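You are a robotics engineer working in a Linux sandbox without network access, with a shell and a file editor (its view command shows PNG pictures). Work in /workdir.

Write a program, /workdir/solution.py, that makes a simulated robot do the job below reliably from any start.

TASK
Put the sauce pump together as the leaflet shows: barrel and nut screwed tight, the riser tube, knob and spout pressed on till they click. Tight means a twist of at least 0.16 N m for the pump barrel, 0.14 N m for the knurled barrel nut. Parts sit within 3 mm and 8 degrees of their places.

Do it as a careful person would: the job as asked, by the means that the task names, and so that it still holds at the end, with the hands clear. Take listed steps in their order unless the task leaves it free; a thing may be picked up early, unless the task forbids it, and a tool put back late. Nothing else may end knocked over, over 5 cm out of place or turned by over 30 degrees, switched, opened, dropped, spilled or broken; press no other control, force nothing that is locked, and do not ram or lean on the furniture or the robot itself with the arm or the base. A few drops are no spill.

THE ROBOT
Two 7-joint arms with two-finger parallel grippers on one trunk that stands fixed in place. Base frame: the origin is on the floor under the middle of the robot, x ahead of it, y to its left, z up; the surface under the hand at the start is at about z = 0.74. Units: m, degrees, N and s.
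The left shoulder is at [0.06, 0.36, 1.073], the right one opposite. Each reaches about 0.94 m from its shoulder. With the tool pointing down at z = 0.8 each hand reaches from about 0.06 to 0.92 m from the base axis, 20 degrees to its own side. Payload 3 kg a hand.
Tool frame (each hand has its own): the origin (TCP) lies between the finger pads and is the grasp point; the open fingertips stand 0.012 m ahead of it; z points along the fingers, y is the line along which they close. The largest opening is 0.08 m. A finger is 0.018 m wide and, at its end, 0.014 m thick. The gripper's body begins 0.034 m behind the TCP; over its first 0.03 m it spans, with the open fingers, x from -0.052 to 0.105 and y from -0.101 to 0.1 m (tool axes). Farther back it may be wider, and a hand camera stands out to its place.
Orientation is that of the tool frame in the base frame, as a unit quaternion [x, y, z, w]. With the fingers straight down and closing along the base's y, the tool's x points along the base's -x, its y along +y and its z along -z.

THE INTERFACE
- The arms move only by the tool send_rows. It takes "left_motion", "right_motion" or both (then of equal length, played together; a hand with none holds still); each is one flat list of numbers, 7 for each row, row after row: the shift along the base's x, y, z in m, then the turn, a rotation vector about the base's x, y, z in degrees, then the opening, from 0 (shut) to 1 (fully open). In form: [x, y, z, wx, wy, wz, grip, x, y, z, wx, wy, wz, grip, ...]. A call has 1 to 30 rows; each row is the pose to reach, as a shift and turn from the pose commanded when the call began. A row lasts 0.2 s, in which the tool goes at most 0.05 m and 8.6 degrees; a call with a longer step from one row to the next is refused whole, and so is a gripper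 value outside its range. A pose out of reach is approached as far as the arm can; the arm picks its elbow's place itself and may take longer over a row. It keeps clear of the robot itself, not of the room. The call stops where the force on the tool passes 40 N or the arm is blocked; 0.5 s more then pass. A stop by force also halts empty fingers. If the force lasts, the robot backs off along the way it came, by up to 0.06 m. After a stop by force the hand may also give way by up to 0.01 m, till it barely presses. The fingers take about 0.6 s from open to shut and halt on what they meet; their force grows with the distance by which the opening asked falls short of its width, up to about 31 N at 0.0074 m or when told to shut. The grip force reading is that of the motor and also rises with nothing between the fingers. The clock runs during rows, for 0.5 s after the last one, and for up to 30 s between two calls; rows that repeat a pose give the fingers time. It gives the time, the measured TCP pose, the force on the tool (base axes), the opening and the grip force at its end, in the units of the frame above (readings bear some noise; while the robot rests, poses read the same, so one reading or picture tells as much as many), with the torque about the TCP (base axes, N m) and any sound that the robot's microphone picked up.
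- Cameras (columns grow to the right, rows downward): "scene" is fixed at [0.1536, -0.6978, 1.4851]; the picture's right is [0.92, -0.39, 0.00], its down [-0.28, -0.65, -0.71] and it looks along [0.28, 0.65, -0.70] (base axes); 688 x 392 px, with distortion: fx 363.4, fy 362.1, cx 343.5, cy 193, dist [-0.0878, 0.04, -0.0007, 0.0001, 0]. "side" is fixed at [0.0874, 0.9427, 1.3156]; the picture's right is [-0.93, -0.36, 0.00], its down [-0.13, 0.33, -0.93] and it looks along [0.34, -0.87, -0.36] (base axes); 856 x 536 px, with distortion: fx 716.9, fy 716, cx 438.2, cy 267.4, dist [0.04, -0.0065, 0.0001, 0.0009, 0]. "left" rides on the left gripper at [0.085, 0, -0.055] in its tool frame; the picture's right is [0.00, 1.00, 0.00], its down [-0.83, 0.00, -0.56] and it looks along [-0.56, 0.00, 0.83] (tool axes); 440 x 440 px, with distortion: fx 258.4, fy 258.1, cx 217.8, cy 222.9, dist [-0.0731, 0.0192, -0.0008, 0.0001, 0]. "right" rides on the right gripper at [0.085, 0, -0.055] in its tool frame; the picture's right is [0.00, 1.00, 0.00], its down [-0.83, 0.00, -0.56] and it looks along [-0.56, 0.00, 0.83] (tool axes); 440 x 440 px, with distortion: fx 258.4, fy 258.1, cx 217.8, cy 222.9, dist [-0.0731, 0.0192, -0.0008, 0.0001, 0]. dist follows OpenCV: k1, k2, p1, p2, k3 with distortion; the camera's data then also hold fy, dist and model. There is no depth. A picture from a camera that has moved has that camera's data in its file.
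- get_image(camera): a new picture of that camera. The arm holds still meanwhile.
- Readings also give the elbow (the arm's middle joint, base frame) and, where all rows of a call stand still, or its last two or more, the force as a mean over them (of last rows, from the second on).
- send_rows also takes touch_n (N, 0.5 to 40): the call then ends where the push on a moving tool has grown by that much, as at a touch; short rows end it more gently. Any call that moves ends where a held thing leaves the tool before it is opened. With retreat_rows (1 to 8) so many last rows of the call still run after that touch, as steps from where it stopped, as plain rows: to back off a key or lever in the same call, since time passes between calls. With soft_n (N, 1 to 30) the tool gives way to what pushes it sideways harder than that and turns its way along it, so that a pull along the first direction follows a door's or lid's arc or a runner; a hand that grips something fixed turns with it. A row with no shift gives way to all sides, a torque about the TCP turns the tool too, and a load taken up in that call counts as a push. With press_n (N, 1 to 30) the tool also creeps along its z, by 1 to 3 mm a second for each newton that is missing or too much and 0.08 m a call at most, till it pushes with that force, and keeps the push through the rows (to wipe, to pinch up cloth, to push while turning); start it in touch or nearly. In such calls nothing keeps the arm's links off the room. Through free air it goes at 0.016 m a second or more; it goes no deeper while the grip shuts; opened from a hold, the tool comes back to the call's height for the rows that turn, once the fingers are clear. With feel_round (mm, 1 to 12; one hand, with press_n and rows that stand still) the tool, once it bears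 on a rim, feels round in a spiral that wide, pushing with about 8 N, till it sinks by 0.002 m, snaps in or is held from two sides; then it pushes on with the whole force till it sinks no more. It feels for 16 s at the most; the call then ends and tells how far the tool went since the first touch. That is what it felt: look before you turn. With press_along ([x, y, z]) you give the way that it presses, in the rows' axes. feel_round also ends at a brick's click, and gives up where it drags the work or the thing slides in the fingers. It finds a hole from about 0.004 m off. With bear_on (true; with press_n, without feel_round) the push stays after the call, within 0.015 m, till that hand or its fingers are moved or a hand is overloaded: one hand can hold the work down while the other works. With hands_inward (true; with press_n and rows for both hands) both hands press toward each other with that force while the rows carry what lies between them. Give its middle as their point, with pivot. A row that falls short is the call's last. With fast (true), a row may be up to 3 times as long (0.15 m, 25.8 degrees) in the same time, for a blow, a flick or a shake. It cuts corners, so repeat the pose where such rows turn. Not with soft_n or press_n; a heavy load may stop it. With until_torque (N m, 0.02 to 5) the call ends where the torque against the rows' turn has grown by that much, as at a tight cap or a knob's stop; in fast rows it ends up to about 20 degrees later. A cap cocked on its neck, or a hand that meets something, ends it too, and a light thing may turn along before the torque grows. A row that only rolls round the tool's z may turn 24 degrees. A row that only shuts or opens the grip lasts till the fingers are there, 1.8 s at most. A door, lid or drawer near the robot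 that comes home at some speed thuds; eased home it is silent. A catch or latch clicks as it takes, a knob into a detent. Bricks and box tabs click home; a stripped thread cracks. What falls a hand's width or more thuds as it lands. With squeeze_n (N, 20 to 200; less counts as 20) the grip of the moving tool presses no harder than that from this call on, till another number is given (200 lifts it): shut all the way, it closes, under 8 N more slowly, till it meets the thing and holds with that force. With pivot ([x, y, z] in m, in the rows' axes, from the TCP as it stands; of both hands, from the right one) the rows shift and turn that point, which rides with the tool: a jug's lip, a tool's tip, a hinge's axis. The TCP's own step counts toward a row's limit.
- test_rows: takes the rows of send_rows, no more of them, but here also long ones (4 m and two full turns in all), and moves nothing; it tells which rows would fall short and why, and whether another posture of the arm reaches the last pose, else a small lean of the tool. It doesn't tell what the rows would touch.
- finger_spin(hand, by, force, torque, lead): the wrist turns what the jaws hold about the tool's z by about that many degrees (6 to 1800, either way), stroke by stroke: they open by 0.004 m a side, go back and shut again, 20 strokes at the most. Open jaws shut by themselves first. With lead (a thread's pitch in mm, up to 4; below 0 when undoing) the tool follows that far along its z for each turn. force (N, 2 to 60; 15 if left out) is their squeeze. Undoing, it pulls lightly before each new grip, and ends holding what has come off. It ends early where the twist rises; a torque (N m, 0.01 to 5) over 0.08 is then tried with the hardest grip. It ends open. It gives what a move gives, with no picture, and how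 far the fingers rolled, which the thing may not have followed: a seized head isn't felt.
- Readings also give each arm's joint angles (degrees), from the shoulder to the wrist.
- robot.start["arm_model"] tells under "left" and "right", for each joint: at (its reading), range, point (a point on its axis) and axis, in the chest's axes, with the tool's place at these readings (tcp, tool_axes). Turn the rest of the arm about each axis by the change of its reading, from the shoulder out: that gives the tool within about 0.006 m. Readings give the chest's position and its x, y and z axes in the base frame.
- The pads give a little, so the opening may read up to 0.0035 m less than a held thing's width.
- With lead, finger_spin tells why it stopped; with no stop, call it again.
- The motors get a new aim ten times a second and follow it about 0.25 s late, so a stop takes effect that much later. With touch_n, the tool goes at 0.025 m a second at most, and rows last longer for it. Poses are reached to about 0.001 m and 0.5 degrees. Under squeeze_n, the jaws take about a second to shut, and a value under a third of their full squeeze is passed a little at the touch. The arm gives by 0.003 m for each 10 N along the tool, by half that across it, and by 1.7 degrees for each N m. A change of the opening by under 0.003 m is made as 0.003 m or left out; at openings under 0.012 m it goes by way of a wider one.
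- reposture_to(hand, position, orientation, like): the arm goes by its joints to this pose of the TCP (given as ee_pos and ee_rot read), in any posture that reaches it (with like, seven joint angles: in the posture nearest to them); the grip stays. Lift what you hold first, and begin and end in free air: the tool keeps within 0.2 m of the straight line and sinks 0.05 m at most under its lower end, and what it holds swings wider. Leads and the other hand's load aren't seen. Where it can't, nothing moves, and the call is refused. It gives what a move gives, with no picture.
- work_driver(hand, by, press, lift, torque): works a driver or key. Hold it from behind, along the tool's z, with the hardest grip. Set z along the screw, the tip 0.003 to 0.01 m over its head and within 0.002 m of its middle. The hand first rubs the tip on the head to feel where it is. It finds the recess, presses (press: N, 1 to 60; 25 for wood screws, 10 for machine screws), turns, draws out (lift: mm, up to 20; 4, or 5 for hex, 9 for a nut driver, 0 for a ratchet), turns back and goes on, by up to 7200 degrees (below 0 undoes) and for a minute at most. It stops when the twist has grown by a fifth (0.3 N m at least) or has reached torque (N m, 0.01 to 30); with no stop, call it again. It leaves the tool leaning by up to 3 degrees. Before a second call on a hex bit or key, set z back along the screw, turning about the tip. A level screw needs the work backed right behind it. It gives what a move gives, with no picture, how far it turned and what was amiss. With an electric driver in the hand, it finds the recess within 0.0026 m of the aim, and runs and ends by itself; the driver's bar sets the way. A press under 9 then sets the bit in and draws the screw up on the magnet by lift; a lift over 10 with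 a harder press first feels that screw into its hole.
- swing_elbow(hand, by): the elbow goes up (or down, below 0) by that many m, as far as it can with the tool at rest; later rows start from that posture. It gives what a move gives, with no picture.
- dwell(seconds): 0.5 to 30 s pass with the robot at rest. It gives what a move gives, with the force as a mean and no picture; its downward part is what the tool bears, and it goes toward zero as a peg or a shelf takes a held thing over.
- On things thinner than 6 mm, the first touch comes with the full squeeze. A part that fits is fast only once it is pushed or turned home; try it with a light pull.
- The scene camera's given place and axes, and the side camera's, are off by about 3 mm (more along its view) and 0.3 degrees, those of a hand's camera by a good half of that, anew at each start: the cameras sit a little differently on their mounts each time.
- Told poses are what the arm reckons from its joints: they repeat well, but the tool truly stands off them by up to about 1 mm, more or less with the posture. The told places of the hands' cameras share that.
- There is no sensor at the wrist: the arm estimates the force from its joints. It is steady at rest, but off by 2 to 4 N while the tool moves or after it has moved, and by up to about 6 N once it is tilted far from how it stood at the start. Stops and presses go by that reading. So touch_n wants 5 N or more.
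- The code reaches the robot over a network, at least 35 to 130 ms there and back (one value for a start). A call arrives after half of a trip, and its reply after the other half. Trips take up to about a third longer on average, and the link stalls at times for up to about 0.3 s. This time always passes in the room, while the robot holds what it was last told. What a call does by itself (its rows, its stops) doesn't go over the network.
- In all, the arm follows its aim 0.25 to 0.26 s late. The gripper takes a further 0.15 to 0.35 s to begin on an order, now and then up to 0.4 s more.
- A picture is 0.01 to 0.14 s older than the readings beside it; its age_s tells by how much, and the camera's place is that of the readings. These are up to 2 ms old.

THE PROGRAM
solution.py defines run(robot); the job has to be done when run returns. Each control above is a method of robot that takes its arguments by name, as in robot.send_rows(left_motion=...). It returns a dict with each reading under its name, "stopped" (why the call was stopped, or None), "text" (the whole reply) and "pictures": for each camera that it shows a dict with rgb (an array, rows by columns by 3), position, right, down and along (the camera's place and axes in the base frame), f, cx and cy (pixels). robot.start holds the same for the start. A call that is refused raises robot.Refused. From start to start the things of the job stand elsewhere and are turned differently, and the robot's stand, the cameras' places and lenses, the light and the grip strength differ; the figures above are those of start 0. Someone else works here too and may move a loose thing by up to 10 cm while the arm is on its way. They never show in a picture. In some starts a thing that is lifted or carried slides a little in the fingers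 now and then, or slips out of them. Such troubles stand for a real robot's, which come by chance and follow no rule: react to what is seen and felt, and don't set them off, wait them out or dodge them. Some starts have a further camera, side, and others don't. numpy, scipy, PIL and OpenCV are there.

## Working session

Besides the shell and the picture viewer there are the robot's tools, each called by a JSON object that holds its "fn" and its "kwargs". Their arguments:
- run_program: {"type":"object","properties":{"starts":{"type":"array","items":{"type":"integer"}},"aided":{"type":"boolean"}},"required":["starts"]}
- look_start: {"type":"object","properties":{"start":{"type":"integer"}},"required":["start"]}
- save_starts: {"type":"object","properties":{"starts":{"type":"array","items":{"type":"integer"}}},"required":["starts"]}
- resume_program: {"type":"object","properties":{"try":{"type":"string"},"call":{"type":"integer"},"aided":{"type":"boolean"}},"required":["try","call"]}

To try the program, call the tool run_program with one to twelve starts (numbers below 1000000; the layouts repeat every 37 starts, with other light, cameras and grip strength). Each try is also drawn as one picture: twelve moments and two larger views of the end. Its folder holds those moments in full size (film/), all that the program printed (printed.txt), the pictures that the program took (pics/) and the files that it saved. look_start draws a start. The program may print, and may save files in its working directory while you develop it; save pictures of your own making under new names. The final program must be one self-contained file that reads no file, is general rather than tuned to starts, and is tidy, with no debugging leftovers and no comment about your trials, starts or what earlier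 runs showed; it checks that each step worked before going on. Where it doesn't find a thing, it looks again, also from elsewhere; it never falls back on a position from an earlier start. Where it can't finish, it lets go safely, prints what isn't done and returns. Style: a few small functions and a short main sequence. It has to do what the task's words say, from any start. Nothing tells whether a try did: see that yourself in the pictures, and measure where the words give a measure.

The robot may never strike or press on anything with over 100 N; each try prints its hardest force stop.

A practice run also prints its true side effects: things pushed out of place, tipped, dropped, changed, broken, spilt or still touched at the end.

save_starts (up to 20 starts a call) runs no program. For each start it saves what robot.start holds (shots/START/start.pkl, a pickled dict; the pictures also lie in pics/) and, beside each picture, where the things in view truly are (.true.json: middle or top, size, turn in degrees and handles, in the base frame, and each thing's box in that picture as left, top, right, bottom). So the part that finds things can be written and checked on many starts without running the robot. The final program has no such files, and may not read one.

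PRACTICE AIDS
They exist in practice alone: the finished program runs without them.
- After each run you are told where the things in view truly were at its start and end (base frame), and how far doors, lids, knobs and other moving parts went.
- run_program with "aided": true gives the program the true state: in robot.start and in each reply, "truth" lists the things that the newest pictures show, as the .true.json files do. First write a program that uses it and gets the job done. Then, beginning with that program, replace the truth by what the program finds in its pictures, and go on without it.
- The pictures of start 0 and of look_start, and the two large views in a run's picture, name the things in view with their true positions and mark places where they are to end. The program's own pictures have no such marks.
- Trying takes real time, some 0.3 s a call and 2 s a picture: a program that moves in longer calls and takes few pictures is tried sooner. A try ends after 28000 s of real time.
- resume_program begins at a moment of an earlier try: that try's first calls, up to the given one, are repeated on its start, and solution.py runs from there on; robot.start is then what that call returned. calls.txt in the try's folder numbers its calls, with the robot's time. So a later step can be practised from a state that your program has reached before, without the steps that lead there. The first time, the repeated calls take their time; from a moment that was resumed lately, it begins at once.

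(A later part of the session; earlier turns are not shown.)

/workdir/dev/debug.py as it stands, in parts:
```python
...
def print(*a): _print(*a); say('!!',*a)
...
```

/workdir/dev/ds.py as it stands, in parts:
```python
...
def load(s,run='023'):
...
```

```bash
cd /workdir; cat src/70_steps.py src/90_main.py
```

```text
# ---------------------------------------------------------------- handling parts

def take(hand, name, tool, grasp):
    """Goes in from standing off, and grips."""
    hand.settle(standing_off(tool, 0.025))
    sink = 3 * MM * (name == "seal")
    left = hand.creep(standing_off(tool, -sink))
    if left < sink + 2.5 * MM:
        hand.jaws(grasp.shut)
        if hand.grips() and abs(hand.read("gripper_width") - grasp.width) < 3 * MM:
            hand.part, hand.grasp = name, grasp
            hand.hold = shift(*(inverse(hand.pose) @ tool)[:3, 3] * (1, 0, 1)) @ inverse(grasp.pose)
            return
    width = hand.read("gripper_width")
    hand.jaws(grasp.ready)
    hand.creep(standing_off(tool))
    raise Trouble(f"the {hand.side} hand missed the {name}: {left / MM:.0f} mm short, {width / MM:.0f} mm open")


def measure_hold(hand, picture):
    """Fits the held part to a picture of the hand's own camera."""
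    if hand.part not in (*BALLS, "seal"):
        pose = hand.pose @ hand.hold
        slack = leeway(1.5, 1.5, 1, 4) * (1, 0.1, 1, 0.1, 1, 1)
        slid = [pose, *(hand.pose @ shift(x * MM, 0, z * MM) @ hand.hold for x, z in ((5, 0), (-5, 0), (0, 5), (0, -5), (0, 10)))]
        fits = [fit(SHAPES[hand.part], guess, [picture], slack, reaches=COARSE[2:], pivot=guess @ hand.grasp.frame) for guess in slid]
        fitted, share = max(fits, key=lambda found: found[1] * (1.2 if found is fits[0] else 1))
        if share > 0.2:
            hand.hold = inverse(hand.pose) @ fitted


def pick(cell, name, trusting):
    """Finds a part and lifts it; gives the hand that holds it. A part that was seen standing may be trusted to be there."""
    scene = cell.scene
    pictures = [] if trusting and name in scene.poses and scene.poses[name][2, 2] > 0.999 else locate(cell, name)
    hand, tool, grasp = choose_pick(cell, name)
    if name == "lid":
        study(cell, hand)
    hand.opening = grasp.ready
    cell.use(hand).travel(standing_off(tool))
    before, picture = scene.poses[name], hand.look()
    pose, share = scene.refine(name, before, [picture], COARSE[2:])
    if pictures:
        pose = scene.refine(name, before, [*pictures, picture])[0]
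    point = carry(inverse(before), tool[:3, 3])
    correction = carry(pose, point) - tool[:3, 3]
    if share < GLIMPSED or np.linalg.norm(correction) > 5 * MM:
        raise Trouble(f"the {name} is not where it was")
    take(hand, name, shift(*correction) @ tool, grasp)
    del scene.poses[name]
    hand.move(shift(z=0.05) @ hand.aim, step=0.01)
    measure_hold(hand, hand.look())
    return hand


def meet(cell, giver, taker):
    """Holds the part out where the other hand can reach it; gives that hand's grasp."""
    for pose, grasp in meetings(cell.use(giver), taker, giver.part, giver.grasp, giver.hold):
        if giver.arrives(pose):
            tool = pose @ giver.hold @ grasp.pose
            if taker.reaches(standing_off(tool, 0.1), tool):
                return grasp
    name = giver.part
    put_down(cell, giver)
    raise Trouble(f"the {name} can't be handed over as it is held")


def hand_over(cell, giver):
    """Passes the part to the other hand, which takes it from its top end."""
    name, taker = giver.part, cell.other(giver)
    grasp = meet(cell, giver, taker)
    measure_hold(giver, giver.look())
    held = giver.pose @ giver.hold
    taker.opening = grasp.ready
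    taker.move(*taker.corners(taker.aim, standing_off(held @ grasp.pose, 0.1)), standing_off(held @ grasp.pose))
    seen = fit(SHAPES[name], held, [taker.look()], leeway(1.5, 1.5, 1, 1), [(PALM + fingers(giver.grasp.width), giver.pose)], COARSE[2:])[0]
    try:
        take(taker, name, seen @ grasp.pose, grasp)
    except Trouble:
        taker.move(standing_off(taker.aim, 0.06))
        raise
    giver.release(giver.grasp.ready)
    giver.move(standing_off(giver.aim, 0.08))
    measure_hold(cell.use(taker), taker.look())
    return taker


def put_down(cell, hand):
    """Lays what the hand holds on the freest spot of its board."""
    scene, name = cell.scene, hand.part
    board = scene.poses[list(BOARDS)[hand.sign < 0]]
    spots = carry(board, [(x, y, 0.013) for x in np.linspace(-0.1, 0.1, 9) for y in np.linspace(-0.06, 0.06, 5)])
    taken = cKDTree(np.vstack([carry(pose, skin_of(solids, 10 * MM)) for solids, pose in scene.screens() if solids]))
    spot = spots[taken.query(spots)[0].argmax()]
    tool = tool_at(*spot, yaw=cell.use(hand).easy_yaw(spot))
    tool[2, 3] += spot[2] - carry(tool, hand.skin())[:, 2].min()
    hand.travel(shift(z=0.03) @ tool)
    hand.creep(shift(z=-0.02) @ tool)
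    scene.poses[name] = hand.pose @ hand.hold
    hand.release(hand.grasp.ready)
    hand.move(shift(z=0.05) @ hand.aim)


def lower(hand, name, goal):
    """Lowers the part to the goal, feeling for the way in where it lands on a rim; tells whether it got there."""
    beyond = 0 if PLACES[name].lowest else 5 * MM
    for feeling in (True, False):
        left = hand.creep(shift(z=goal[2, 3] - beyond - hand.aim[2, 3]) @ hand.aim) - beyond
        if left > 3.5 * MM and feeling:
            hand.follow([hand.aim] * 3, press_n=10, feel_round=3, press_along=[0, 0, -1])
        if hand.pose[2, 3] - goal[2, 3] < 3.5 * MM:
            return not beyond or left > -4 * MM
    return False


def press(hand, clicks):
    """Pushes the held part down till one more click has been heard; tells whether it has."""
    rest = hand.read("contact_force")[2]
    for _ in range(12):
        if hand.link.clicks > clicks or hand.read("contact_force")[2] > rest + 31:
            break
        hand.follow([shift(z=-1.2 * MM) @ hand.aim] * 2)
    hand.follow([shift(z=hand.pose[2, 3] - hand.aim[2, 3]) @ hand.aim] * 2)
    return hand.link.clicks > clicks


def set_in(cell, hand):
    """Carries the held part to the assembly, sets it in and lets go."""
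    scene, name, clicks = cell.scene, hand.part, cell.link.clicks
    for spin, tool in settings(cell.use(hand), name, hand.grasp, hand.hold):
        if hand.arrives(hovering(scene, name, tool, hand.hold), shift(z=-0.015) @ tool):
            break
    else:
        put_down(cell, hand)
        raise Trouble(f"the {name} can't be set in as it is held")
    picture = hand.look()
    measure_hold(hand, picture)
    if name != "lid" and not measure_block(scene, [picture], [(SHAPES[name], hand.pose @ hand.hold)]):
        raise Trouble("the block is not where it was")
    goal = setting_in(name, scene.place(name) @ spin, hand.hold)
    above = hovering(scene, name, goal, hand.hold)
    hand.settle(above)
    if not lower(hand, name, goal) or name in PRESSED and not press(hand, clicks):
        height = hand.pose[2, 3] - goal[2, 3]
        hand.creep(shift(z=above[2, 3] - hand.aim[2, 3]) @ hand.aim)
        raise Trouble(f"the {name} did not go home; it stayed {height / MM:.0f} mm above its place")
    hand.release(loose_opening(hand.grasp))
    scene.poses[name] = scene.place(name)
    hand.move(shift(z=0.03) @ hand.aim, step=0.015)


def push_home(cell, name):
    """Presses on a part that stands loose in its place, with the shut fingertips."""
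    scene, hand = cell.scene, cell.active
    top = np.r_[scene.place(name)[:2, 3], top_of(SHAPES[name], scene.place(name)) + 12 * MM]
    tool = min((tool_at(*top, yaw=yaw) for yaw in range(0, 360, 15)), key=lambda tool: hand.strain(tool) + crowding(tool, 0, scene.bodies(name)))
    hand.opening = 0
    hand.travel(standing_off(tool, 0.02))
    hand.creep(shift(z=-4 * MM) @ tool)
    clicked = press(hand, cell.link.clicks)
    hand.move(standing_off(tool, 0.02))
    if not clicked:
        raise Trouble(f"the {name} did not click")


def screw(cell, name):
    """Turns a part clockwise, stroke by stroke, till it takes a firm twist."""
    hand, stroke, opening = go_to_stroke(cell, name)
    if hand.creep(stroke[0]) > 3 * MM:
        raise Trouble(f"something is in the way at the {name}")
    twist, axis = 0, cell.scene.place(name)[:3, 3]
    for _ in range(int(1.5 * THREAD_LENGTH / THREAD_PITCH * 60 / (len(stroke) - 3))):
        hand.jaws(0)
        if not hand.grips():
            break
        if hand.follow(stroke[1:-2], until_torque=0.3):
            hand.follow([about(axis, turn(z=-degrees)) @ hand.aim for degrees in (2, 4, 6, 8, 10, 12, 12)])
        loaded = hand.read("wrist_torque")[2]
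        hand.jaws(opening)
        twist = loaded - hand.read("wrist_torque")[2]
        nearest = np.argmin([turn_between(pose, hand.aim) for pose in stroke])
        hand.follow([*hand.between(hand.aim, stroke[nearest]), *stroke[nearest::-1]])
        if twist > FIRM_TWIST:
            break
    hand.jaws(opening)
    hand.move(standing_off(hand.aim))
    if twist <= FIRM_TWIST:
        raise Trouble(f"the {name} did not get tight")


# ---------------------------------------------------------------- the job

def bring(cell, name, trusting):
    """Gets a part into its place, from wherever it is."""
    hand = next((hand for hand in cell.hands if hand.part), None)
    if hand or "block" not in cell.scene.poses:
        study(cell, cell.other(hand))
    hand = hand or pick(cell, name, trusting)
    set_in(cell, hand if hand.grasp.final else hand_over(cell, hand))


def lies_in_place(cell, name):
    """Whether a part that was let go or lost over the assembly has landed in its place."""
    scene, point = cell.scene, cell.scene.last_known(name)
    near = point is not None and "block" in scene.poses and np.hypot(*(point - scene.place(name)[:3, 3])[:2]) < 0.03
    return near and height_in_place(cell, name) is not None


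def install(cell, name):
    """Does one step of the leaflet, and tries again where something goes wrong."""
    scene, clicks = cell.scene, cell.link.clicks
    for attempt in range(TRIES):
        try:
            if attempt:
                cell.stand_back()
            if not lies_in_place(cell, name):
                bring(cell, name, trusting=attempt == 0)
            if name in SCREWED:
                screw(cell, name)
            if name in PRESSED and cell.link.clicks == clicks:
                push_home(cell, name)
            height = height_in_place(cell, name)
            if height is not None and abs(height) < 3 * MM:
                scene.mounted[name] = inverse(scene.poses["block"]) @ scene.place(name)
                scene.poses.pop(name, None)
                return
            raise Trouble(f"the {name} is not seen in its place")
        except Trouble as trouble:
            print(f"Trying again: {trouble}.")
            cell.active.failures.append(cell.active.aim)
    raise Trouble(f"the {name} is not in its place after {TRIES} tries")


def clear_away(cell):
    for hand in sorted(cell.hands, key=lambda hand: bool(hand.part)):
        try:
            if hand.part:
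                put_down(cell, hand)
            hand.park()
        except Trouble as trouble:
            print(f"While clearing away: {trouble}.")


def run(robot):
    cell = Cell(robot)
    try:
        survey(cell)
        for name in PLACES:
            install(cell, name)
        print("The pump is assembled.")
    except Trouble as trouble:
        print(f"Stopped: {trouble}. Not done:", ", ".join(name for name in PLACES if name not in cell.scene.mounted))
    clear_away(cell)
```

View /workdir/v.png

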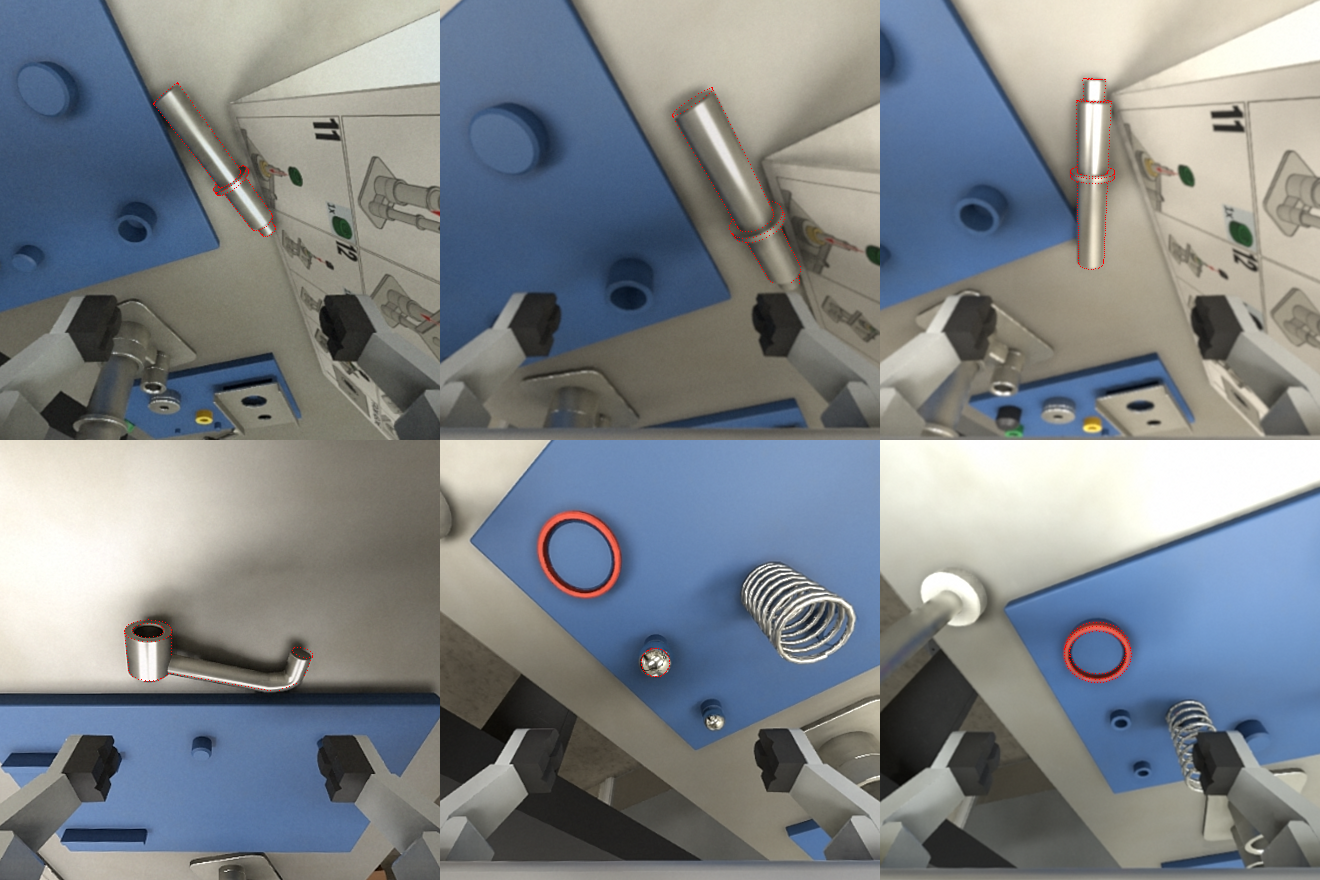

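```bash
cd /workdir; cat dev/mk.sh; dev/mk.sh final; cat dev/debug.py; cat dev/ev.py; cat dev/e_kin.py; ls runs | tail -20
```

```text
#!/bin/bash
# mk.sh final | mk.sh [python lines appended after the debug layer]
cd /workdir
if [ "$1" = final ]; then cat src/*.py > solution.py; else (cat src/*.py dev/debug.py; for l in "$@"; do echo "$l"; done) > solution.py; fi
python3 -c "exec(compile(open('solution.py').read(),'s','exec'))" && wc -l solution.py
1560 solution.py


# ======== development only
import pickle, time, traceback, os
TN={'block':'valve block','large ball':'large valve ball','small ball':'small valve ball','seal':'barrel seal','barrel':'pump barrel','riser':'riser tube','lid':'pump lid','spring':'return spring','plunger':'plunger','nut':'knurled barrel nut','knob':'plunger knob','spout':'sauce spout','yellow collar':'portion collar','green collar':'portion collar'}
class D: n=0; truth=[]; events=[]; log=None; cell=None; clock=0; t0=time.time(); depth=0
def say(*a):
    D.log.write(f'[{D.n} {D.clock:.0f}s {time.time()-D.t0:.0f}r] '+' '.join(str(np.round(x,2)) if isinstance(x,(float,np.ndarray,np.floating)) else str(x) for x in a)+'\n'); D.log.flush()
def vs(n,P):
    if P is None: return 'none'
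    c=carry(P,middle_of(SHAPES[n])); l=[t for t in D.truth if t['name']==TN[n]]
    if not l: return f'at {c.round(3)}'
    t=min(l,key=lambda t:np.linalg.norm(c-t['centre']))
    return f"err {((c-t['centre'])*1000).round(1)} tilt {angle(P[:3,2],UP):.1f}/{t['tilt']}"+(f" yaw {wrapped(heading(P)-t['yaw']-90):.1f}" if n in('block','lid') else '')
def event(kind,name,pics,**k):
    s=D.cell.scene
    D.events.append(dict(kind=kind,name=name,n=D.n,pics=[(*p.tag,p.pose.copy()) for p in pics],poses=dict(s.poses),mounted=dict(s.mounted),truth=D.truth,**k))
_call=Link.call
def call(self,control,**a):
    D.n+=1; r=_call(self,control,**a); D.clock=self.readings['clock']
    if r.get('truth'):
        names={t['name'] for t in r['truth']}; D.truth=[t for t in D.truth if t['name'] not in names]+r['truth']
    if control=='test_rows':
        if 'every row' not in r['text']: say('   test:',r['text'][:130].replace('\n',' | '))
    elif control!='get_image':
        extra=[l[:170] for l in r['text'].split('\n') if (not l.startswith(('left','right','chest','clock','stops so far')) or 'out of reach' in l) and 'changed by as much' not in l]
        if control=='reposture_to': say('   reposture',a['hand'])
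        if extra: say('   reply:',extra)
    return r
Link.call=call
def wrap(owner,fname,after,before=None):
    f=getattr(owner,fname) if owner else globals()[fname]
    def g(*a,**k):
        b=before(*a,**k) if before else None
        r=f(*a,**k); after(r,b,*a,**k); return r
    setattr(owner,fname,g) if owner else globals().__setitem__(fname,g)
def _look(r,b,h): r.tag=(D.n,h.side,h.read('gripper_width'),h.pose)
wrap(Hand,'look',_look)
def _find(r,b,s,n,pics,c,span): say(' find',n,span,'share',float(r[1]),vs(n,r[0])); event('find',n,pics,centre=c,span=span,result=r)
wrap(Scene,'find',_find)
_fit=fit
def fit(solids,guess,pictures,*a,**k):
    r=_fit(solids,guess,pictures,*a,**k); who=traceback.extract_stack(limit=2)[0].name
    if who in('measure_block','hand_over'):
        n=next((n for n in TN if SHAPES[n] is solids),'block')
        say('  fit',who,n,'share',float(r[1]),'moved',(r[0]-guess)[:3,3]*1000,vs(n,r[0])); event(who,n,pictures,guess=guess,result=r,pivot=k.get('pivot'))
    return r
def _hold(r,b,h,p):
    if h.part in(*BALLS,'seal'): return
    P=h.pose@h.hold; say('  hold',h.part,'share',float(agreement(SHAPES[h.part],P,[p])),'moved(tool)',(carry(h.hold,h.grasp.frame[:3,3])-carry(b,h.grasp.frame[:3,3]))*1000,'turned',float(angle(b[:3,2],h.hold[:3,2])),vs(h.part,P)); event('measure_hold',h.part,[p],guess=h.pose@b,result=(P,0),pivot=h.pose@b@h.grasp.frame)
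wrap(None,'measure_hold',_hold,lambda h,p:h.hold)
_best=best_fit
def best_fit(solids,guesses,pictures,*a,**k):
    r=_best(solids,guesses,pictures,*a,**k); who=traceback.extract_stack(limit=2)[0].name
    if who=='height_in_place':
        n=next(n for n in TN if SHAPES[n] is solids); say('  sits',n,'share',float(r[1]),'off',(r[0]-guesses[0])[:3,3]*1000,vs(n,r[0])); event(who,n,pictures,result=r,guess=guesses[0])
    if who=='find_leaflet': say('  leaflet',float(r[1]))
    return r
_refine=Scene.refine
def refine(s,n,guess,pics,*a):
    r=_refine(s,n,guess,pics,*a); who=traceback.extract_stack(limit=2)[0].name
    if who!='find': say('  refine',who,n,len(pics),'share',float(r[1]),vs(n,r[0])); event('refine',n,pics,guess=guess,result=r)
    return r
Scene.refine=refine
def att(h,T): a,r=h.attitude(T); return f'{h.side} {a[:3].round(3)} lean {a[3:5].round()} roll {r:.0f}'
wrap(None,'choose_pick',lambda r,b,c,n:say(' pick',n,att(r[0],r[1]),'final' if r[2].final else 'PASS','cost',float(r[2].cost),'crowd',float(crowding(r[1],r[2].ready,c.scene.bodies(n)))))
wrap(None,'go_to_stroke',lambda r,b,c,n:say(' stroke',n,att(r[0],r[1][0]),len(r[1]),'camz',float(r[1][0][2,0]),r[0].read('joint angles')))
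wrap(None,'lower',lambda r,b,h,n,g:say('  lowered',r,att(h,g),[round(q) for q in h.read('joint angles')]))
wrap(None,'meet',lambda r,b,c,g,t:say(' meeting',att(g,g.pose),att(t,g.pose@g.hold@r.pose),r.cost))
wrap(Hand,'creep',lambda r,b,h,g:say('  creep left',float(r*1000),'z',float(h.pose[2,3]*1000),'calls',D.n-b,'F',h.read('contact_force')),lambda *a:D.n)
wrap(Hand,'jaws',lambda r,b,h,o:say('  jaws',float(o*1000),'->',round(h.read('gripper_width')*1000,1),'Mz',b,h.read('wrist_torque')[2]),lambda h,o:h.read('wrist_torque')[2])
wrap(None,'press',lambda r,b,h,c:say('  press',r,'z',float(h.pose[2,3]*1000)))
wrap(Hand,'calibrate',lambda r,b,h,p:say(' lens',(h.lens-CAMERA[:3,3])*1000))
def _pre_install(c,n):
    say('==',n); pickle.dump(dict(poses=c.scene.poses,mounted=c.scene.mounted,hands=[(h.lens,h.opening) for h in c.hands]),open(f'state_{D.n}.pkl','wb'))
def _post_install(r,b,c,n): say(' done',n,vs(n,c.scene.place(n)))
wrap(None,'install',_post_install,_pre_install)
_print=print
def print(*a): _print(*a); say('!!',*a)
_Cell=Cell
def Cell(robot):
    D.cell=_Cell(robot); return D.cell
RESUME=None; ONLY=None
_survey=survey
def survey(cell):
    if not RESUME: return _survey(cell)
    st=pickle.load(open(f'/workdir/runs/{RESUME[0]}/state_{RESUME[1]}.pkl','rb')); D.n=RESUME[1]
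    cell.scene.poses,cell.scene.mounted=st['poses'],st['mounted']
    for h,v in zip(cell.hands,st['hands']): h.lens,h.opening=v
_install=install
def install(c,n):
    if n not in c.scene.mounted and (not ONLY or n in ONLY): _install(c,n)
_run=run
def run(robot):
    D.log=open('log.txt','w'); D.n=0; D.events=[]; D.truth=robot.start.get('truth') or []; D.t0=time.time()
    try: _run(robot)
    finally:
        say('end'); pickle.dump(D.events,open('events.pkl','wb'))
import os,glob,pickle,json,sys
os.environ['OMP_NUM_THREADS']='1'; os.environ['OPENBLAS_NUM_THREADS']='1'
from PIL import Image
exec(compile(''.join(open(f).read() for f in sorted(glob.glob('/workdir/src/*.py'))),'src','exec'))
np.set_printoptions(suppress=True,linewidth=200)
TN={'block':'valve block','large ball':'large valve ball','small ball':'small valve ball','seal':'barrel seal','barrel':'pump barrel','riser':'riser tube','lid':'pump lid','spring':'return spring','plunger':'plunger','nut':'knurled barrel nut','knob':'plunger knob','spout':'sauce spout','yellow collar':'portion collar','green collar':'portion collar'}
def events(run): return pickle.load(open(f'/workdir/runs/{run}/events.pkl','rb'))
_files={}
def picfile(run,n,side):
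    if run not in _files:
        calls=[l.split() for l in open(f'/workdir/runs/{run}/calls.txt') if l[0].isdigit()]
        ns=[int(c[0]) for c in calls if c[-1]=='get_image']
        fs=sorted((f for f in glob.glob(f'/workdir/runs/{run}/pics/*.png') if int(os.path.basename(f).split('_')[0])>0),key=lambda f:int(os.path.basename(f).split('_')[0]))
        _files[run]=dict(zip(ns,fs)) if len(ns)==len(fs) else print('mismatch',len(ns),len(fs))
    return _files[run][n]
def pic(run,tag):
    n,side,width,tool,cam=tag; f=picfile(run,n,side); d=json.load(open(f[:-4]+'.json')); d['rgb']=np.array(Image.open(f).convert('RGB'))
    return Picture(d,cam,[(fingers(width,1.5),tool)])
def scene_of(e):
    s=Scene(); s.poses=dict(e['poses']); s.mounted=dict(e['mounted']); return s
def vs(n,P,truth):
    if P is None: return 'none'
    c=carry(P,middle_of(SHAPES[n])); l=[t for t in truth if t['name']==TN[n]]
    if not l: return f'at {c.round(3)}'
    t=min(l,key=lambda t:np.linalg.norm(c-t['centre']))
    return f"err {((c-t['centre'])*1000).round(1)} tilt {angle(P[:3,2],UP):.1f}/{t['tilt']}"
def draw(p,bodies,z=1,crop=None,colours=((255,0,0),(0,255,0),(0,128,255))):
    im=cv2.resize(p.image.astype(np.uint8),None,fx=z,fy=z,interpolation=cv2.INTER_CUBIC)
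    for k,(solids,pose) in enumerate(bodies):
        for u,v in p.project(p.edges_of(solids,pose)[:,:3]): cv2.circle(im,(int((u+.5)*z),int((v+.5)*z)),1 if z>1 else 0,colours[k%3],-1)
    if crop is not None:
        c,r=crop; u,v=((p.project(np.array(c))+.5)*z).astype(int); r=int(r*z); im=np.pad(im,((r,r),(r,r),(0,0))); u=np.clip(u,0,440*z-1); v=np.clip(v,0,440*z-1); im=im[v:v+2*r,u:u+2*r]
    return im
def sheet(ims,cols,name='/workdir/v.png'):
    ims=ims+[ims[0]*0]*(-len(ims)%cols); Image.fromarray(np.vstack([np.hstack(ims[i:i+cols]) for i in range(0,len(ims),cols)])).save(name)
class FakeRobot:
    Refused=ValueError
    def __init__(s): s.start=pickle.load(open('/workdir/shots/0/start.pkl','rb'))
    def test_rows(s,**a): return {'text':'every row is in reach'}
def cell_of(e):
    c=Cell(FakeRobot()); c.scene.poses.update(e['poses']); c.scene.mounted.update(e['mounted']); c.use=lambda h:h
    return c

def run(robot):
    cell=Cell(robot); L,R=cell.hands
    def J(h,tag):
        r=cell.link.readings; print(tag,round(r['clock'],1),[round(q) for q in h.read('joint angles')],np.round(h.read('elbow'),2),'dev',round(apart(h.pose,h.aim)*1000,1),[l[:150] for l in r['text'].split('\n') if not l.startswith(('left_','right_','chest','clock'))])
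    for h in cell.hands: h.park(); J(h,'home')
    for h in (R,L):
        s=h.sign
        for T in (tool_at(0.52,0.03*s,0.95,yaw=-80*s),tool_at(0.45,0.16*s,0.93,yaw=-20*s),tool_at(0.4,0.36*s,0.95,yaw=-45*s),tool_at(0.56,-0.02*s,0.98,lean_x=-20*s,lean_y=-39,yaw=-30*s),tool_at(0.58,0,1.08,lean_x=-88*s,yaw=-45*s)):
            h.travel(T); J(h,h.side+' at %s'%T[:3,3])
            for by in (-0.04,0.3):
                try: cell.link.call('swing_elbow',hand=h.side,by=by); J(h,'  swing %g'%by)
                except Trouble as t: print(t)
            cell.link.call('swing_elbow',hand=h.side,by=-0.04); J(h,'  swing')
            q=h.read('joint angles'); like=[q[0]+q[2],q[1],0,q[3],0,q[5],q[6]]
            try: cell.link.call('reposture_to',hand=h.side,position=T[:3,3].tolist(),orientation=Rotation.from_matrix(T[:3,:3]).as_quat().tolist(),like=like); J(h,'  repo')
            except Trouble as t: print(t)
            h.aim=h.pose
        h.park(); J(h,'home')
    T=tool_at(0.52,0.03,0.95,yaw=25); L.travel(T)
    print(L.passes(*[tool_at(0.52,0.03,0.95,yaw=25-k) for k in range(0,211,30)]))
023_start65
024_start0
025_start0
025_start1
025_start2
025_start3
026_start0
027_start10
027_start11
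027_start12
027_start17
027_start28
027_start3
027_start4
027_start5
027_start6
027_start7
027_start8
027_start9
028_start0
```

{"fn": "run_program", "kwargs": {"starts": [9]}}

```text
start 9: the program ran to its end; ended at 955 s after 528 calls; force stops 0; side effects: none; picture: runs/029_start9/film.png
truly, at the start (base frame, m): valve block middle [0.467, -0.167, 0.764], turned -96.0 degrees; large valve ball middle [0.44, 0.065, 0.771], turned -90.0 degrees; small valve ball middle [0.44, -0.005, 0.767], turned -90.0 degrees; barrel seal middle [0.445, 0.133, 0.764], turned -90.0 degrees; pump lid middle [0.655, -0.375, 0.772], turned -90.0 degrees; return spring middle [0.384, 0.207, 0.767], turned 130.0 degrees; plunger middle [0.54, 0.115, 0.807], turned -90.0 degrees; portion collar middle [0.402, -0.39, 0.759], turned -121.0 degrees; portion collar middle [0.485, -0.402, 0.759], turned 93.0 degrees; pump barrel middle [0.655, 0.125, 0.798], turned -90.0 degrees; riser tube middle [0.624, 0.034, 0.768], turned 132.0 degrees; knurled barrel nut middle [0.545, -0.31, 0.762], turned -90.0 degrees; plunger knob middle [0.473, -0.306, 0.765], turned -61.0 degrees; sauce spout middle [0.512, -0.538, 0.749], turned 132.0 degrees; lid board middle [0.555, -0.375, 0.752], turned -90.0 degrees; barrel board middle [0.555, 0.065, 0.757], turned -90.0 degrees
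truly, at the end (base frame, m): valve block middle [0.467, -0.166, 0.764], turned -98.0 degrees; large valve ball middle [0.471, -0.143, 0.757], turned -75.0 degrees; small valve ball middle [0.462, -0.207, 0.76], turned -63.0 degrees; barrel seal middle [0.47, -0.143, 0.773], turned -131.0 degrees; pump lid middle [0.467, -0.17, 0.857], turned -98.0 degrees; return spring middle [0.47, -0.142, 0.797], turned 146.0 degrees; plunger middle [0.47, -0.142, 0.879], turned -118.0 degrees; portion collar middle [0.471, -0.142, 0.878], turned -132.0 degrees; portion collar middle [0.471, -0.142, 0.89], turned 127.0 degrees; pump barrel middle [0.471, -0.143, 0.821], turned -115.0 degrees; riser tube middle [0.462, -0.208, 0.839], turned 133.0 degrees; knurled barrel nut middle [0.471, -0.143, 0.863], turned -10.0 degrees; plunger knob middle [0.47, -0.142, 0.935], turned -69.0 degrees; sauce spout middle [0.422, -0.202, 0.914], turned -98.0 degrees; lid board middle [0.555, -0.375, 0.752], turned -90.0 degrees
Trying again: the nut did not get tight.
The pump is assembled.
```

```bash
cd /workdir; cat runs/028_start0/printed.txt | cut -c1-220; python3 -c "
import pickle,numpy as np
s=pickle.load(open('shots/0/start.pkl','rb'))
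import pprint; pprint.pprint(s['arm_model'],width=200); print([k for k in s])"
```

```text
home 3.8 [5, -48, -14, 155, -11, 73, -46] [-0.12  0.4   1.34] dev 0.0 ["left joints allow a turn about the tool's z of: [210.0, -230.0]"]
home 7.7 [-4, -47, -7, 155, -5, 72, -52] [-0.12 -0.36  1.35] dev 0.5 ["right joints allow a turn about the tool's z of: [230.0, -210.0]"]
right at [ 0.52 -0.03  0.95] 11.2 [26, 12, 10, 122, -3, 46, -42] [ 0.18 -0.28  1.37] dev 0.5 ["right joints allow a turn about the tool's z of: [160.0, -170.0]"]
  swing -0.04 13.3 [-30, 32, 70, 120, -38, 54, -19] [ 0.26 -0.39  1.33] dev 0.4 []
  swing 0.3 14.8 [-3, 15, 39, 122, -13, 47, -35] [ 0.21 -0.31  1.36] dev 0.5 ['right hand out of reach, approached as far as the arm can: row 1']
  swing 16.3 [-30, 32, 70, 120, -38, 54, -19] [ 0.26 -0.39  1.33] dev 0.4 []
  repo 18.5 [17, 12, 19, 122, -6, 46, -40] [ 0.19 -0.29  1.36] dev 0.1 []
right at [ 0.45 -0.16  0.93] 21.3 [18, -5, 10, 148, 1, 37, 7] [ 0.11 -0.33  1.4 ] dev 0.2 ["right joints allow a turn about the tool's z of: [110.0, -210.0]"]
  swing -0.04 23.8 [-52, -28, 82, 146, 40, 46, -21] [ 0.04 -0.2   1.36] dev 0.1 []
  swing 0.3 25.3 [-27, -9, 55, 148, 12, 37, -1] [ 0.09 -0.3   1.39] dev 0.2 ['right hand out of reach, approached as far as the arm can: row 1']
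  swing 26.9 [-52, -28, 82, 146, 40, 46, -21] [ 0.04 -0.2   1.36] dev 0.1 []
  repo 29.3 [6, -5, 21, 148, 3, 37, 5] [ 0.1  -0.33  1.39] dev 0.2 []
right at [ 0.4  -0.36  0.95] 31.9 [-2, -26, 2, 165, 2, 40, -46] [-0.   -0.36  1.39] dev 0.8 ["right joints allow a turn about the tool's z of: [210.0, -210.0]"]
  swing -0.04 33.8 [-46, -37, 52, 163, 39, 50, -73] [ 0.   -0.21  1.35] dev 0.5 []
  swing 0.3 35.3 [-17, -27, 19, 165, 13, 41, -54] [-0.   -0.31  1.39] dev 0.7 ['right hand out of reach, approached as far as the arm can: row 1']
  swing 36.8 [-46, -37, 51, 163, 39, 49, -73] [ 0.   -0.21  1.36] dev 0.5 []
  repo 38.6 [-14, -26, 16, 164, 10, 41, -52] [-0.   -0.32  1.39] dev 0.4 []
right at [0.56 0.02 0.98] 42.8 [-6, 18, 38, 123, -98, 10, 90] [ 0.22 -0.32  1.35] dev 0.6 ["right joints allow a turn about the tool's z of: [30.0, -300.0]"]
  swing -0.04 44.3 [-34, 35, 71, 125, -105, 28, 84] [ 0.27 -0.41  1.32] dev 0.5 []
  swing 0.3 45.7 [-13, 20, 46, 123, -99, 13, 90] [ 0.23 -0.34  1.35] dev 0.2 ['right hand out of reach, approached as far as the arm can: row 1']
  swing 47.1 [-34, 35, 71, 125, -105, 28, 84] [ 0.27 -0.41  1.32] dev 0.5 []
  repo 51.5 [77, 18, -43, 135, -14, -12, 26] [ 0.15 -0.22  1.35] dev 0.5 []
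right at [0.58 0.   1.08] 56.1 [-52, 98, 90, 127, -32, 17, -19] [ 0.32 -0.56  1.03] dev 0.8 ["right joints allow a turn about the tool's z of: [200.0, -190.0]"]
  swing -0.04 56.9 [-52, 98, 90, 127, -32, 17, -19] [ 0.32 -0.56  1.03] dev 0.7 ['right hand out of reach, approached as far as the arm can: row 1']
  swing 0.3 59.9 [-44, 32, 71, 121, 84, 50, -92] [ 0.25 -0.43  1.33] dev 0.8 []
  swing 61.0 [-49, 46, 81, 122, 73, 38, -89] [ 0.28 -0.48  1.28] dev 0.9 []
  repo 61.8 [-49, 46, 81, 122, 73, 39, -90] [ 0.28 -0.49  1.28] dev 0.4 []
home 71.4 [-4, -47, -6, 155, -5, 72, -52] [-0.11 -0.36  1.35] dev 0.0 []
left at [0.52 0.03 0.95] 75.0 [36, 12, 0, 122, 0, 46, -44] [0.18 0.27 1.37] dev 0.5 ["left joints allow a turn about the tool's z of: [170.0, -170.0]"]
  swing -0.04 77.2 [101, 30, -69, 120, 36, 54, -68] [0.1  0.16 1.33] dev 0.2 []
  swing 0.3 79.1 [58, 13, -22, 122, 7, 46, -49] [0.16 0.26 1.36] dev 0.9 ['left hand out of reach, approached as far as the arm can: row 1']
  swing 81.0 [101, 31, -69, 120, 36, 54, -69] [0.1  0.16 1.33] dev 0.4 []
  repo 83.2 [54, 12, -18, 122, 5, 46, -48] [0.17 0.26 1.37] dev 0.1 []
left at [0.45 0.16 0.93] 86.0 [53, -6, -26, 148, -4, 37, 10] [0.12 0.35 1.4 ] dev 0.2 ["left joints allow a turn about the tool's z of: [220.0, -110.0]"]
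  swing -0.04 88.0 [107, -29, -82, 146, -42, 47, 37] [0.18 0.47 1.35] dev 0.5 []
  swing 0.3 89.3 [94, -13, -68, 148, -19, 39, 21] [0.14 0.39 1.39] dev 0.3 ['left hand out of reach, approached as far as the arm can: row 1']
  swing 90.6 [107, -29, -82, 146, -42, 47, 37] [0.18 0.47 1.35] dev 0.2 []
  repo 93.1 [48, -6, -21, 148, -3, 37, 9] [0.11 0.34 1.4 ] dev 0.4 []
left at [0.4  0.36 0.95] 95.7 [28, -29, -31, 164, -21, 43, -30] [-0.    0.44  1.38] dev 0.8 ["left joints allow a turn about the tool's z of: [210.0, -210.0]"]
  swing -0.04 97.0 [48, -39, -54, 162, -41, 51, -15] [0.   0.53 1.35] dev 0.3 []
  swing 0.3 98.9 [5, -26, -6, 165, -4, 41, -42] [-0.    0.37  1.39] dev 0.6 ['left hand out of reach, approached as far as the arm can: row 1']
  swing 100.7 [46, -37, -52, 162, -39, 50, -17] [0.   0.51 1.35] dev 0.2 []
  repo 102.4 [14, -26, -16, 164, -10, 42, -38] [-0.    0.4   1.39] dev 0.3 []
left at [ 0.56 -0.02  0.98] 106.0 [29, 14, 1, 122, -94, 2, 93] [0.2  0.28 1.36] dev 0.6 ["left joints allow a turn about the tool's z of: [300.0, -20.0]"]
  swing -0.04 108.3 [-33, 34, 71, 125, -104, 28, 84] [0.27 0.41 1.32] dev 0.9 []
  swing 0.3 109.8 [-10, 19, 43, 123, -98, 12, 90] [0.23 0.33 1.35] dev 0.4 ['left hand out of reach, approached as far as the arm can: row 1']
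  swing 111.2 [-33, 34, 71, 125, -104, 28, 84] [0.27 0.4  1.32] dev 0.6 []
  repo 115.8 [79, 19, -47, 134, -26, -12, 37] [0.15 0.22 1.35] dev 0.4 []
left at [0.58 0.   1.08] 120.3 [-52, 99, 90, 127, -31, 17, -21] [0.32 0.56 1.02] dev 0.2 ["left joints allow a turn about the tool's z of: [190.0, -200.0]"]
  swing -0.04 121.2 [-52, 99, 90, 127, -31, 17, -21] [0.32 0.56 1.02] dev 0.3 ['left hand out of reach, approached as far as the arm can: row 1']
  swing 0.3 124.0 [-45, 35, 73, 121, 83, 48, -92] [0.26 0.45 1.32] dev 0.3 []
  swing 125.1 [-49, 46, 80, 122, 74, 39, -90] [0.28 0.48 1.28] dev 0.6 []
  repo 125.9 [-49, 46, 80, 122, 74, 39, -90] [0.28 0.48 1.28] dev 0.6 []
home 135.2 [-4, -47, -6, 155, -5, 72, -52] [-0.11  0.36  1.35] dev 0.0 []
True
{'left': {'at': [14.86, -13.9, 7.02, 139.5, 2.02, 54.42, 20.59],
          'axis': [[0.0, 0.0, -1.0], [0.2564, 0.9666, 0.0], [0.2321, -0.0616, -0.9707], [0.3691, 0.9289, 0.0293], [-0.761, 0.284, 0.5834], [0.3501, 0.9367, 0.0007], [0.0015, -0.0013, 1.0]],
          'point': [[0.06, 0.36, 0.0], [0.06, 0.36, 0.0], [-0.0134, 0.3795, 0.3068], [0.0609, 0.3493, 0.3264], [0.3971, 0.2207, 0.1694], [0.3971, 0.2207, 0.1694], [0.4794, 0.19, 0.0622]],
          'range': [[-164.0, 164.0], [-99.0, 99.0], [-164.0, 164.0], [6.0, 174.0], [-164.0, 164.0], [-33.0, 179.0], [-209.0, 119.0]],
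          'slides': [False, False, False, False, False, False, False],
          'tcp': [0.4792, 0.1901, -0.0378],
          'tool_axes': [[-1.0, -0.0017, 0.0015], [-0.0017, 1.0, 0.0013], [-0.0015, 0.0013, -1.0]]},
 'right': {'at': [1.86, -2.69, 1.6, 120.68, 0.09, 62.0, 3.38],
           'axis': [[0.0, 0.0, 1.0], [-0.0325, 0.9995, 0.0], [-0.0468, -0.0015, 0.9989], [-0.0603, 0.9982, -0.0013], [0.8814, 0.0527, -0.4694], [-0.0596, 0.9982, 0.0], [0.0002, 0.0, -1.0]],
           'point': [[0.06, -0.36, 0.0], [0.06, -0.36, 0.0], [0.0452, -0.3605, 0.3157], [0.1275, -0.3555, 0.3195], [0.5046, -0.3328, 0.2121], [0.5046, -0.3328, 0.2121], [0.5924, -0.3276, 0.1051]],
           'range': [[-164.0, 164.0], [-99.0, 99.0], [-164.0, 164.0], [6.0, 174.0], [-164.0, 164.0], [-33.0, 179.0], [-209.0, 119.0]],
           'slides': [False, False, False, False, False, False, False],
           'tcp': [0.5925, -0.3276, 0.0051],
           'tool_axes': [[-1.0, -0.0006, -0.0002], [-0.0006, 1.0, 0.0], [0.0002, 0.0, -1.0]]}}
['stopped', 'text', 'clock', 'left_ee_pos', 'left_ee_rot', 'left_contact_force', 'left_wrist_torque', 'left_gripper_width', 'left_gripper_force', 'left_joint angles', 'left_elbow', 'right_ee_pos', 'right_ee_rot', 'right_contact_force', 'right_wrist_torque', 'right_gripper_width', 'right_gripper_force', 'right_joint angles', 'right_elbow', 'chest position', 'chest axes', 'pictures', 'arm_model']
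```

View /workdir/runs/029_start9/film.png

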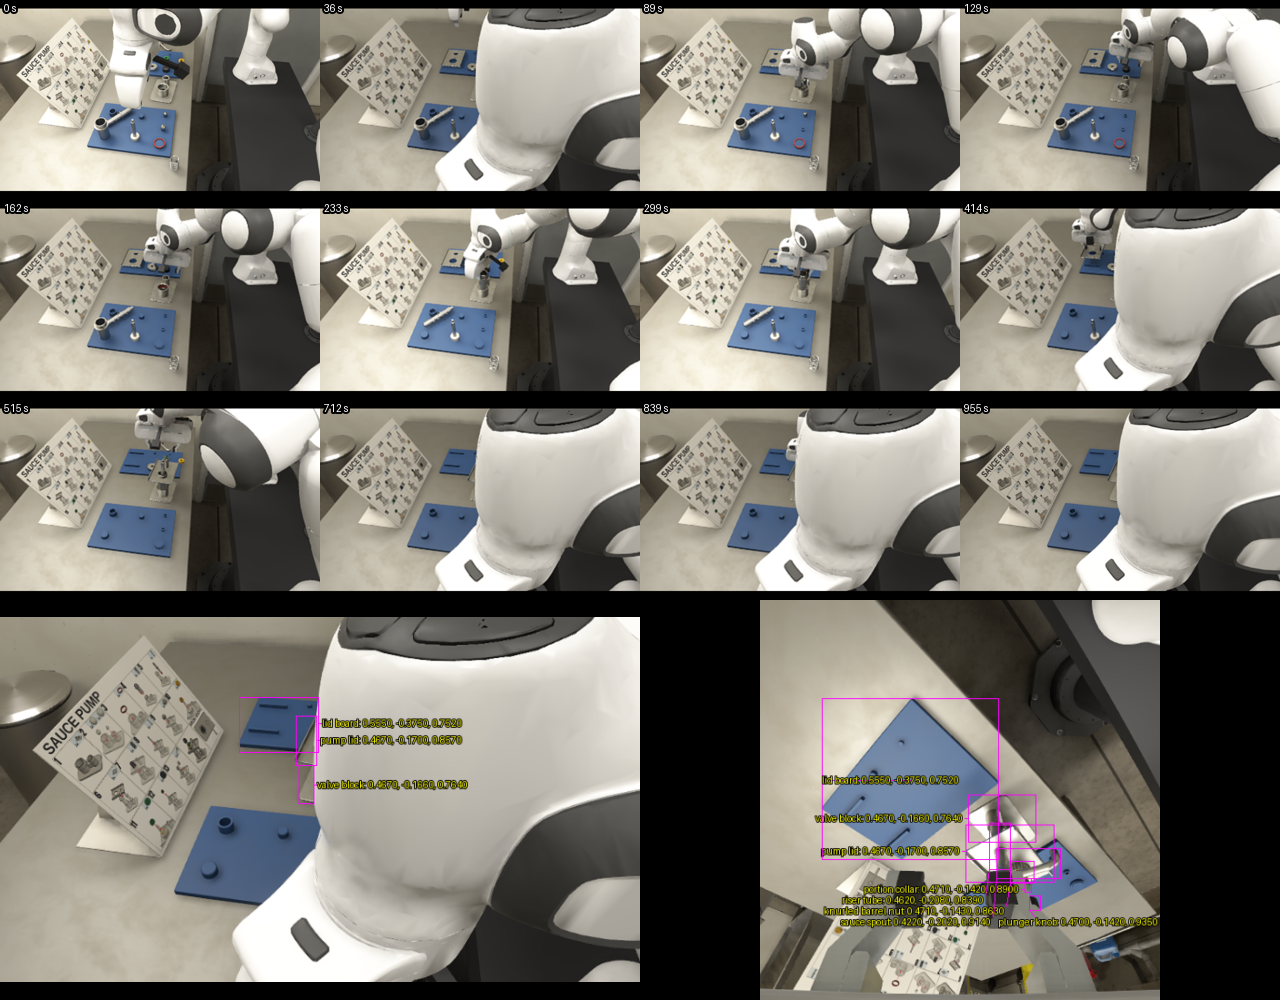

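```bash
cd /workdir; for r in 17 28; do echo == $r; grep -n -B6 -m3 -E "leant|blocked" runs/027_start$r/log.txt | grep -v "hardest press" | cut -c1-330 | tail -30; done; grep -c -E "leant|blocked" runs/027_*/log.txt; head -5 runs/027_start17/calls.txt; ls runs/027_start17 | head -30
```

```text
== 17
264-[518 964s 1787r]   press True z 942.8
265-[519 965s 1789r]   jaws 43.5 -> 43.7 Mz 0.08 0.08
266-[523 969s 1794r]   fit measure_block block share 0.58 moved [ 0.13  0.3  -0.36] err [ 0.5  0.8 -0.6] tilt 0.0/0 yaw -0.2
267-[523 969s 1794r]   sits knob share 0.75 off [-0.75 -0.62  0.  ] err [-0.1  0.2 -0.6] tilt 0.0/0
268-[523 969s 1794r]  done knob err [ 0.7  0.8 -0.6] tilt 0.0/0
269-[523 969s 1794r] == spout
270:[525 974s 1797r]    reply: ['the right forearm leant on something, up to 22 N', 'stopped in row 19 (right hand): the arm was blocked; the commanded pose is now the measured one']
271:[527 978s 1800r]    reply: ['the right forearm leant on something, up to 17 N']
--
279-[544 1011s 1840r]  meeting right [ 0.58  -0.     1.079] lean [91. -5.] roll -59 left [0.628 0.012 1.093] lean [-91.  -6.] roll 45 0.0
280-[545 1011s 1841r]   hold spout share 0.5 moved(tool) [ 0.65 -0.01  0.04] turned 0.24 err [-0.8 -1.8 -0.9] tilt 91.1/91
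281-[547 1016s 1849r]   fit hand_over spout share 0.65 moved [0.8  1.39 0.62] err [-0.1 -0.6 -0.3] tilt 91.4/91
282-[550 1021s 1856r]   creep left 0.17 z 1094.1 calls 1 F [1.0, 2.2, 3.1]
283-[551 1023s 1857r]   jaws 0.0 -> 22.5 Mz -0.21 -0.28
284-[552 1024s 1859r]   jaws 27.2 -> 27.5 Mz -0.32 -0.34
285:[556 1028s 1864r]    reply: ['the right forearm leant on something, up to 45 N', 'stopped in row 2 (right hand): the arm was blocked (forearm on something outside); the commanded pose is now the measured one']
== 28
186-[333 602s 1204r]    test: right hand would fall short: row 4 (row 4: joint 1 at its end (1 is at the shoulder); short by 0.007 m and 0.0 degrees; another po
187-[334 602s 1205r]    test: right hand would fall short: row 4 (row 4: joint 1 at its end (1 is at the shoulder); short by 0.007 m and 0.0 degrees; another po
188-[338 607s 1216r]   hold nut share 0.39 moved(tool) [ 0.22  0.02 -0.06] turned 0.12 err [-0.1 -0.2 -0.5] tilt 0.2/0
189-[338 607s 1216r]   fit measure_block block share 0.55 moved [-0.01  0.02  0.24] err [ 1.1 -0.4 -0.2] tilt 0.0/0 yaw 0.1
190-[340 609s 1221r]    reply: ['right hand out of reach, approached as far as the arm can: row 1 (row 1: joint 1 at its end (1 is at the shoulder); short by 0.003 m and 0.0 degrees)']
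191-[340 609s 1221r] !! Trying again: the right hand did not get through: out of reach.
193-[344 615s 1233r]    reposture right
runs/027_start10/log.txt:0
runs/027_start11/log.txt:0
runs/027_start12/log.txt:0
runs/027_start17/log.txt:67
runs/027_start28/log.txt:33
runs/027_start3/log.txt:0
runs/027_start4/log.txt:0
runs/027_start5/log.txt:0
runs/027_start6/log.txt:0
runs/027_start7/log.txt:0
runs/027_start8/log.txt:1
runs/027_start9/log.txt:0
1 2.2 s send_rows
2 2.3 s get_image
3 4.5 s send_rows
4 4.6 s get_image
5 4.8 s test_rows
calls.txt
events.pkl
film
film.png
log.txt
pics
printed.txt
solution.py
state_102.pkl
state_191.pkl
state_223.pkl
state_254.pkl
state_308.pkl
state_34.pkl
state_380.pkl
state_451.pkl
state_472.pkl
state_493.pkl
state_523.pkl
state_58.pkl
state_79.pkl
```

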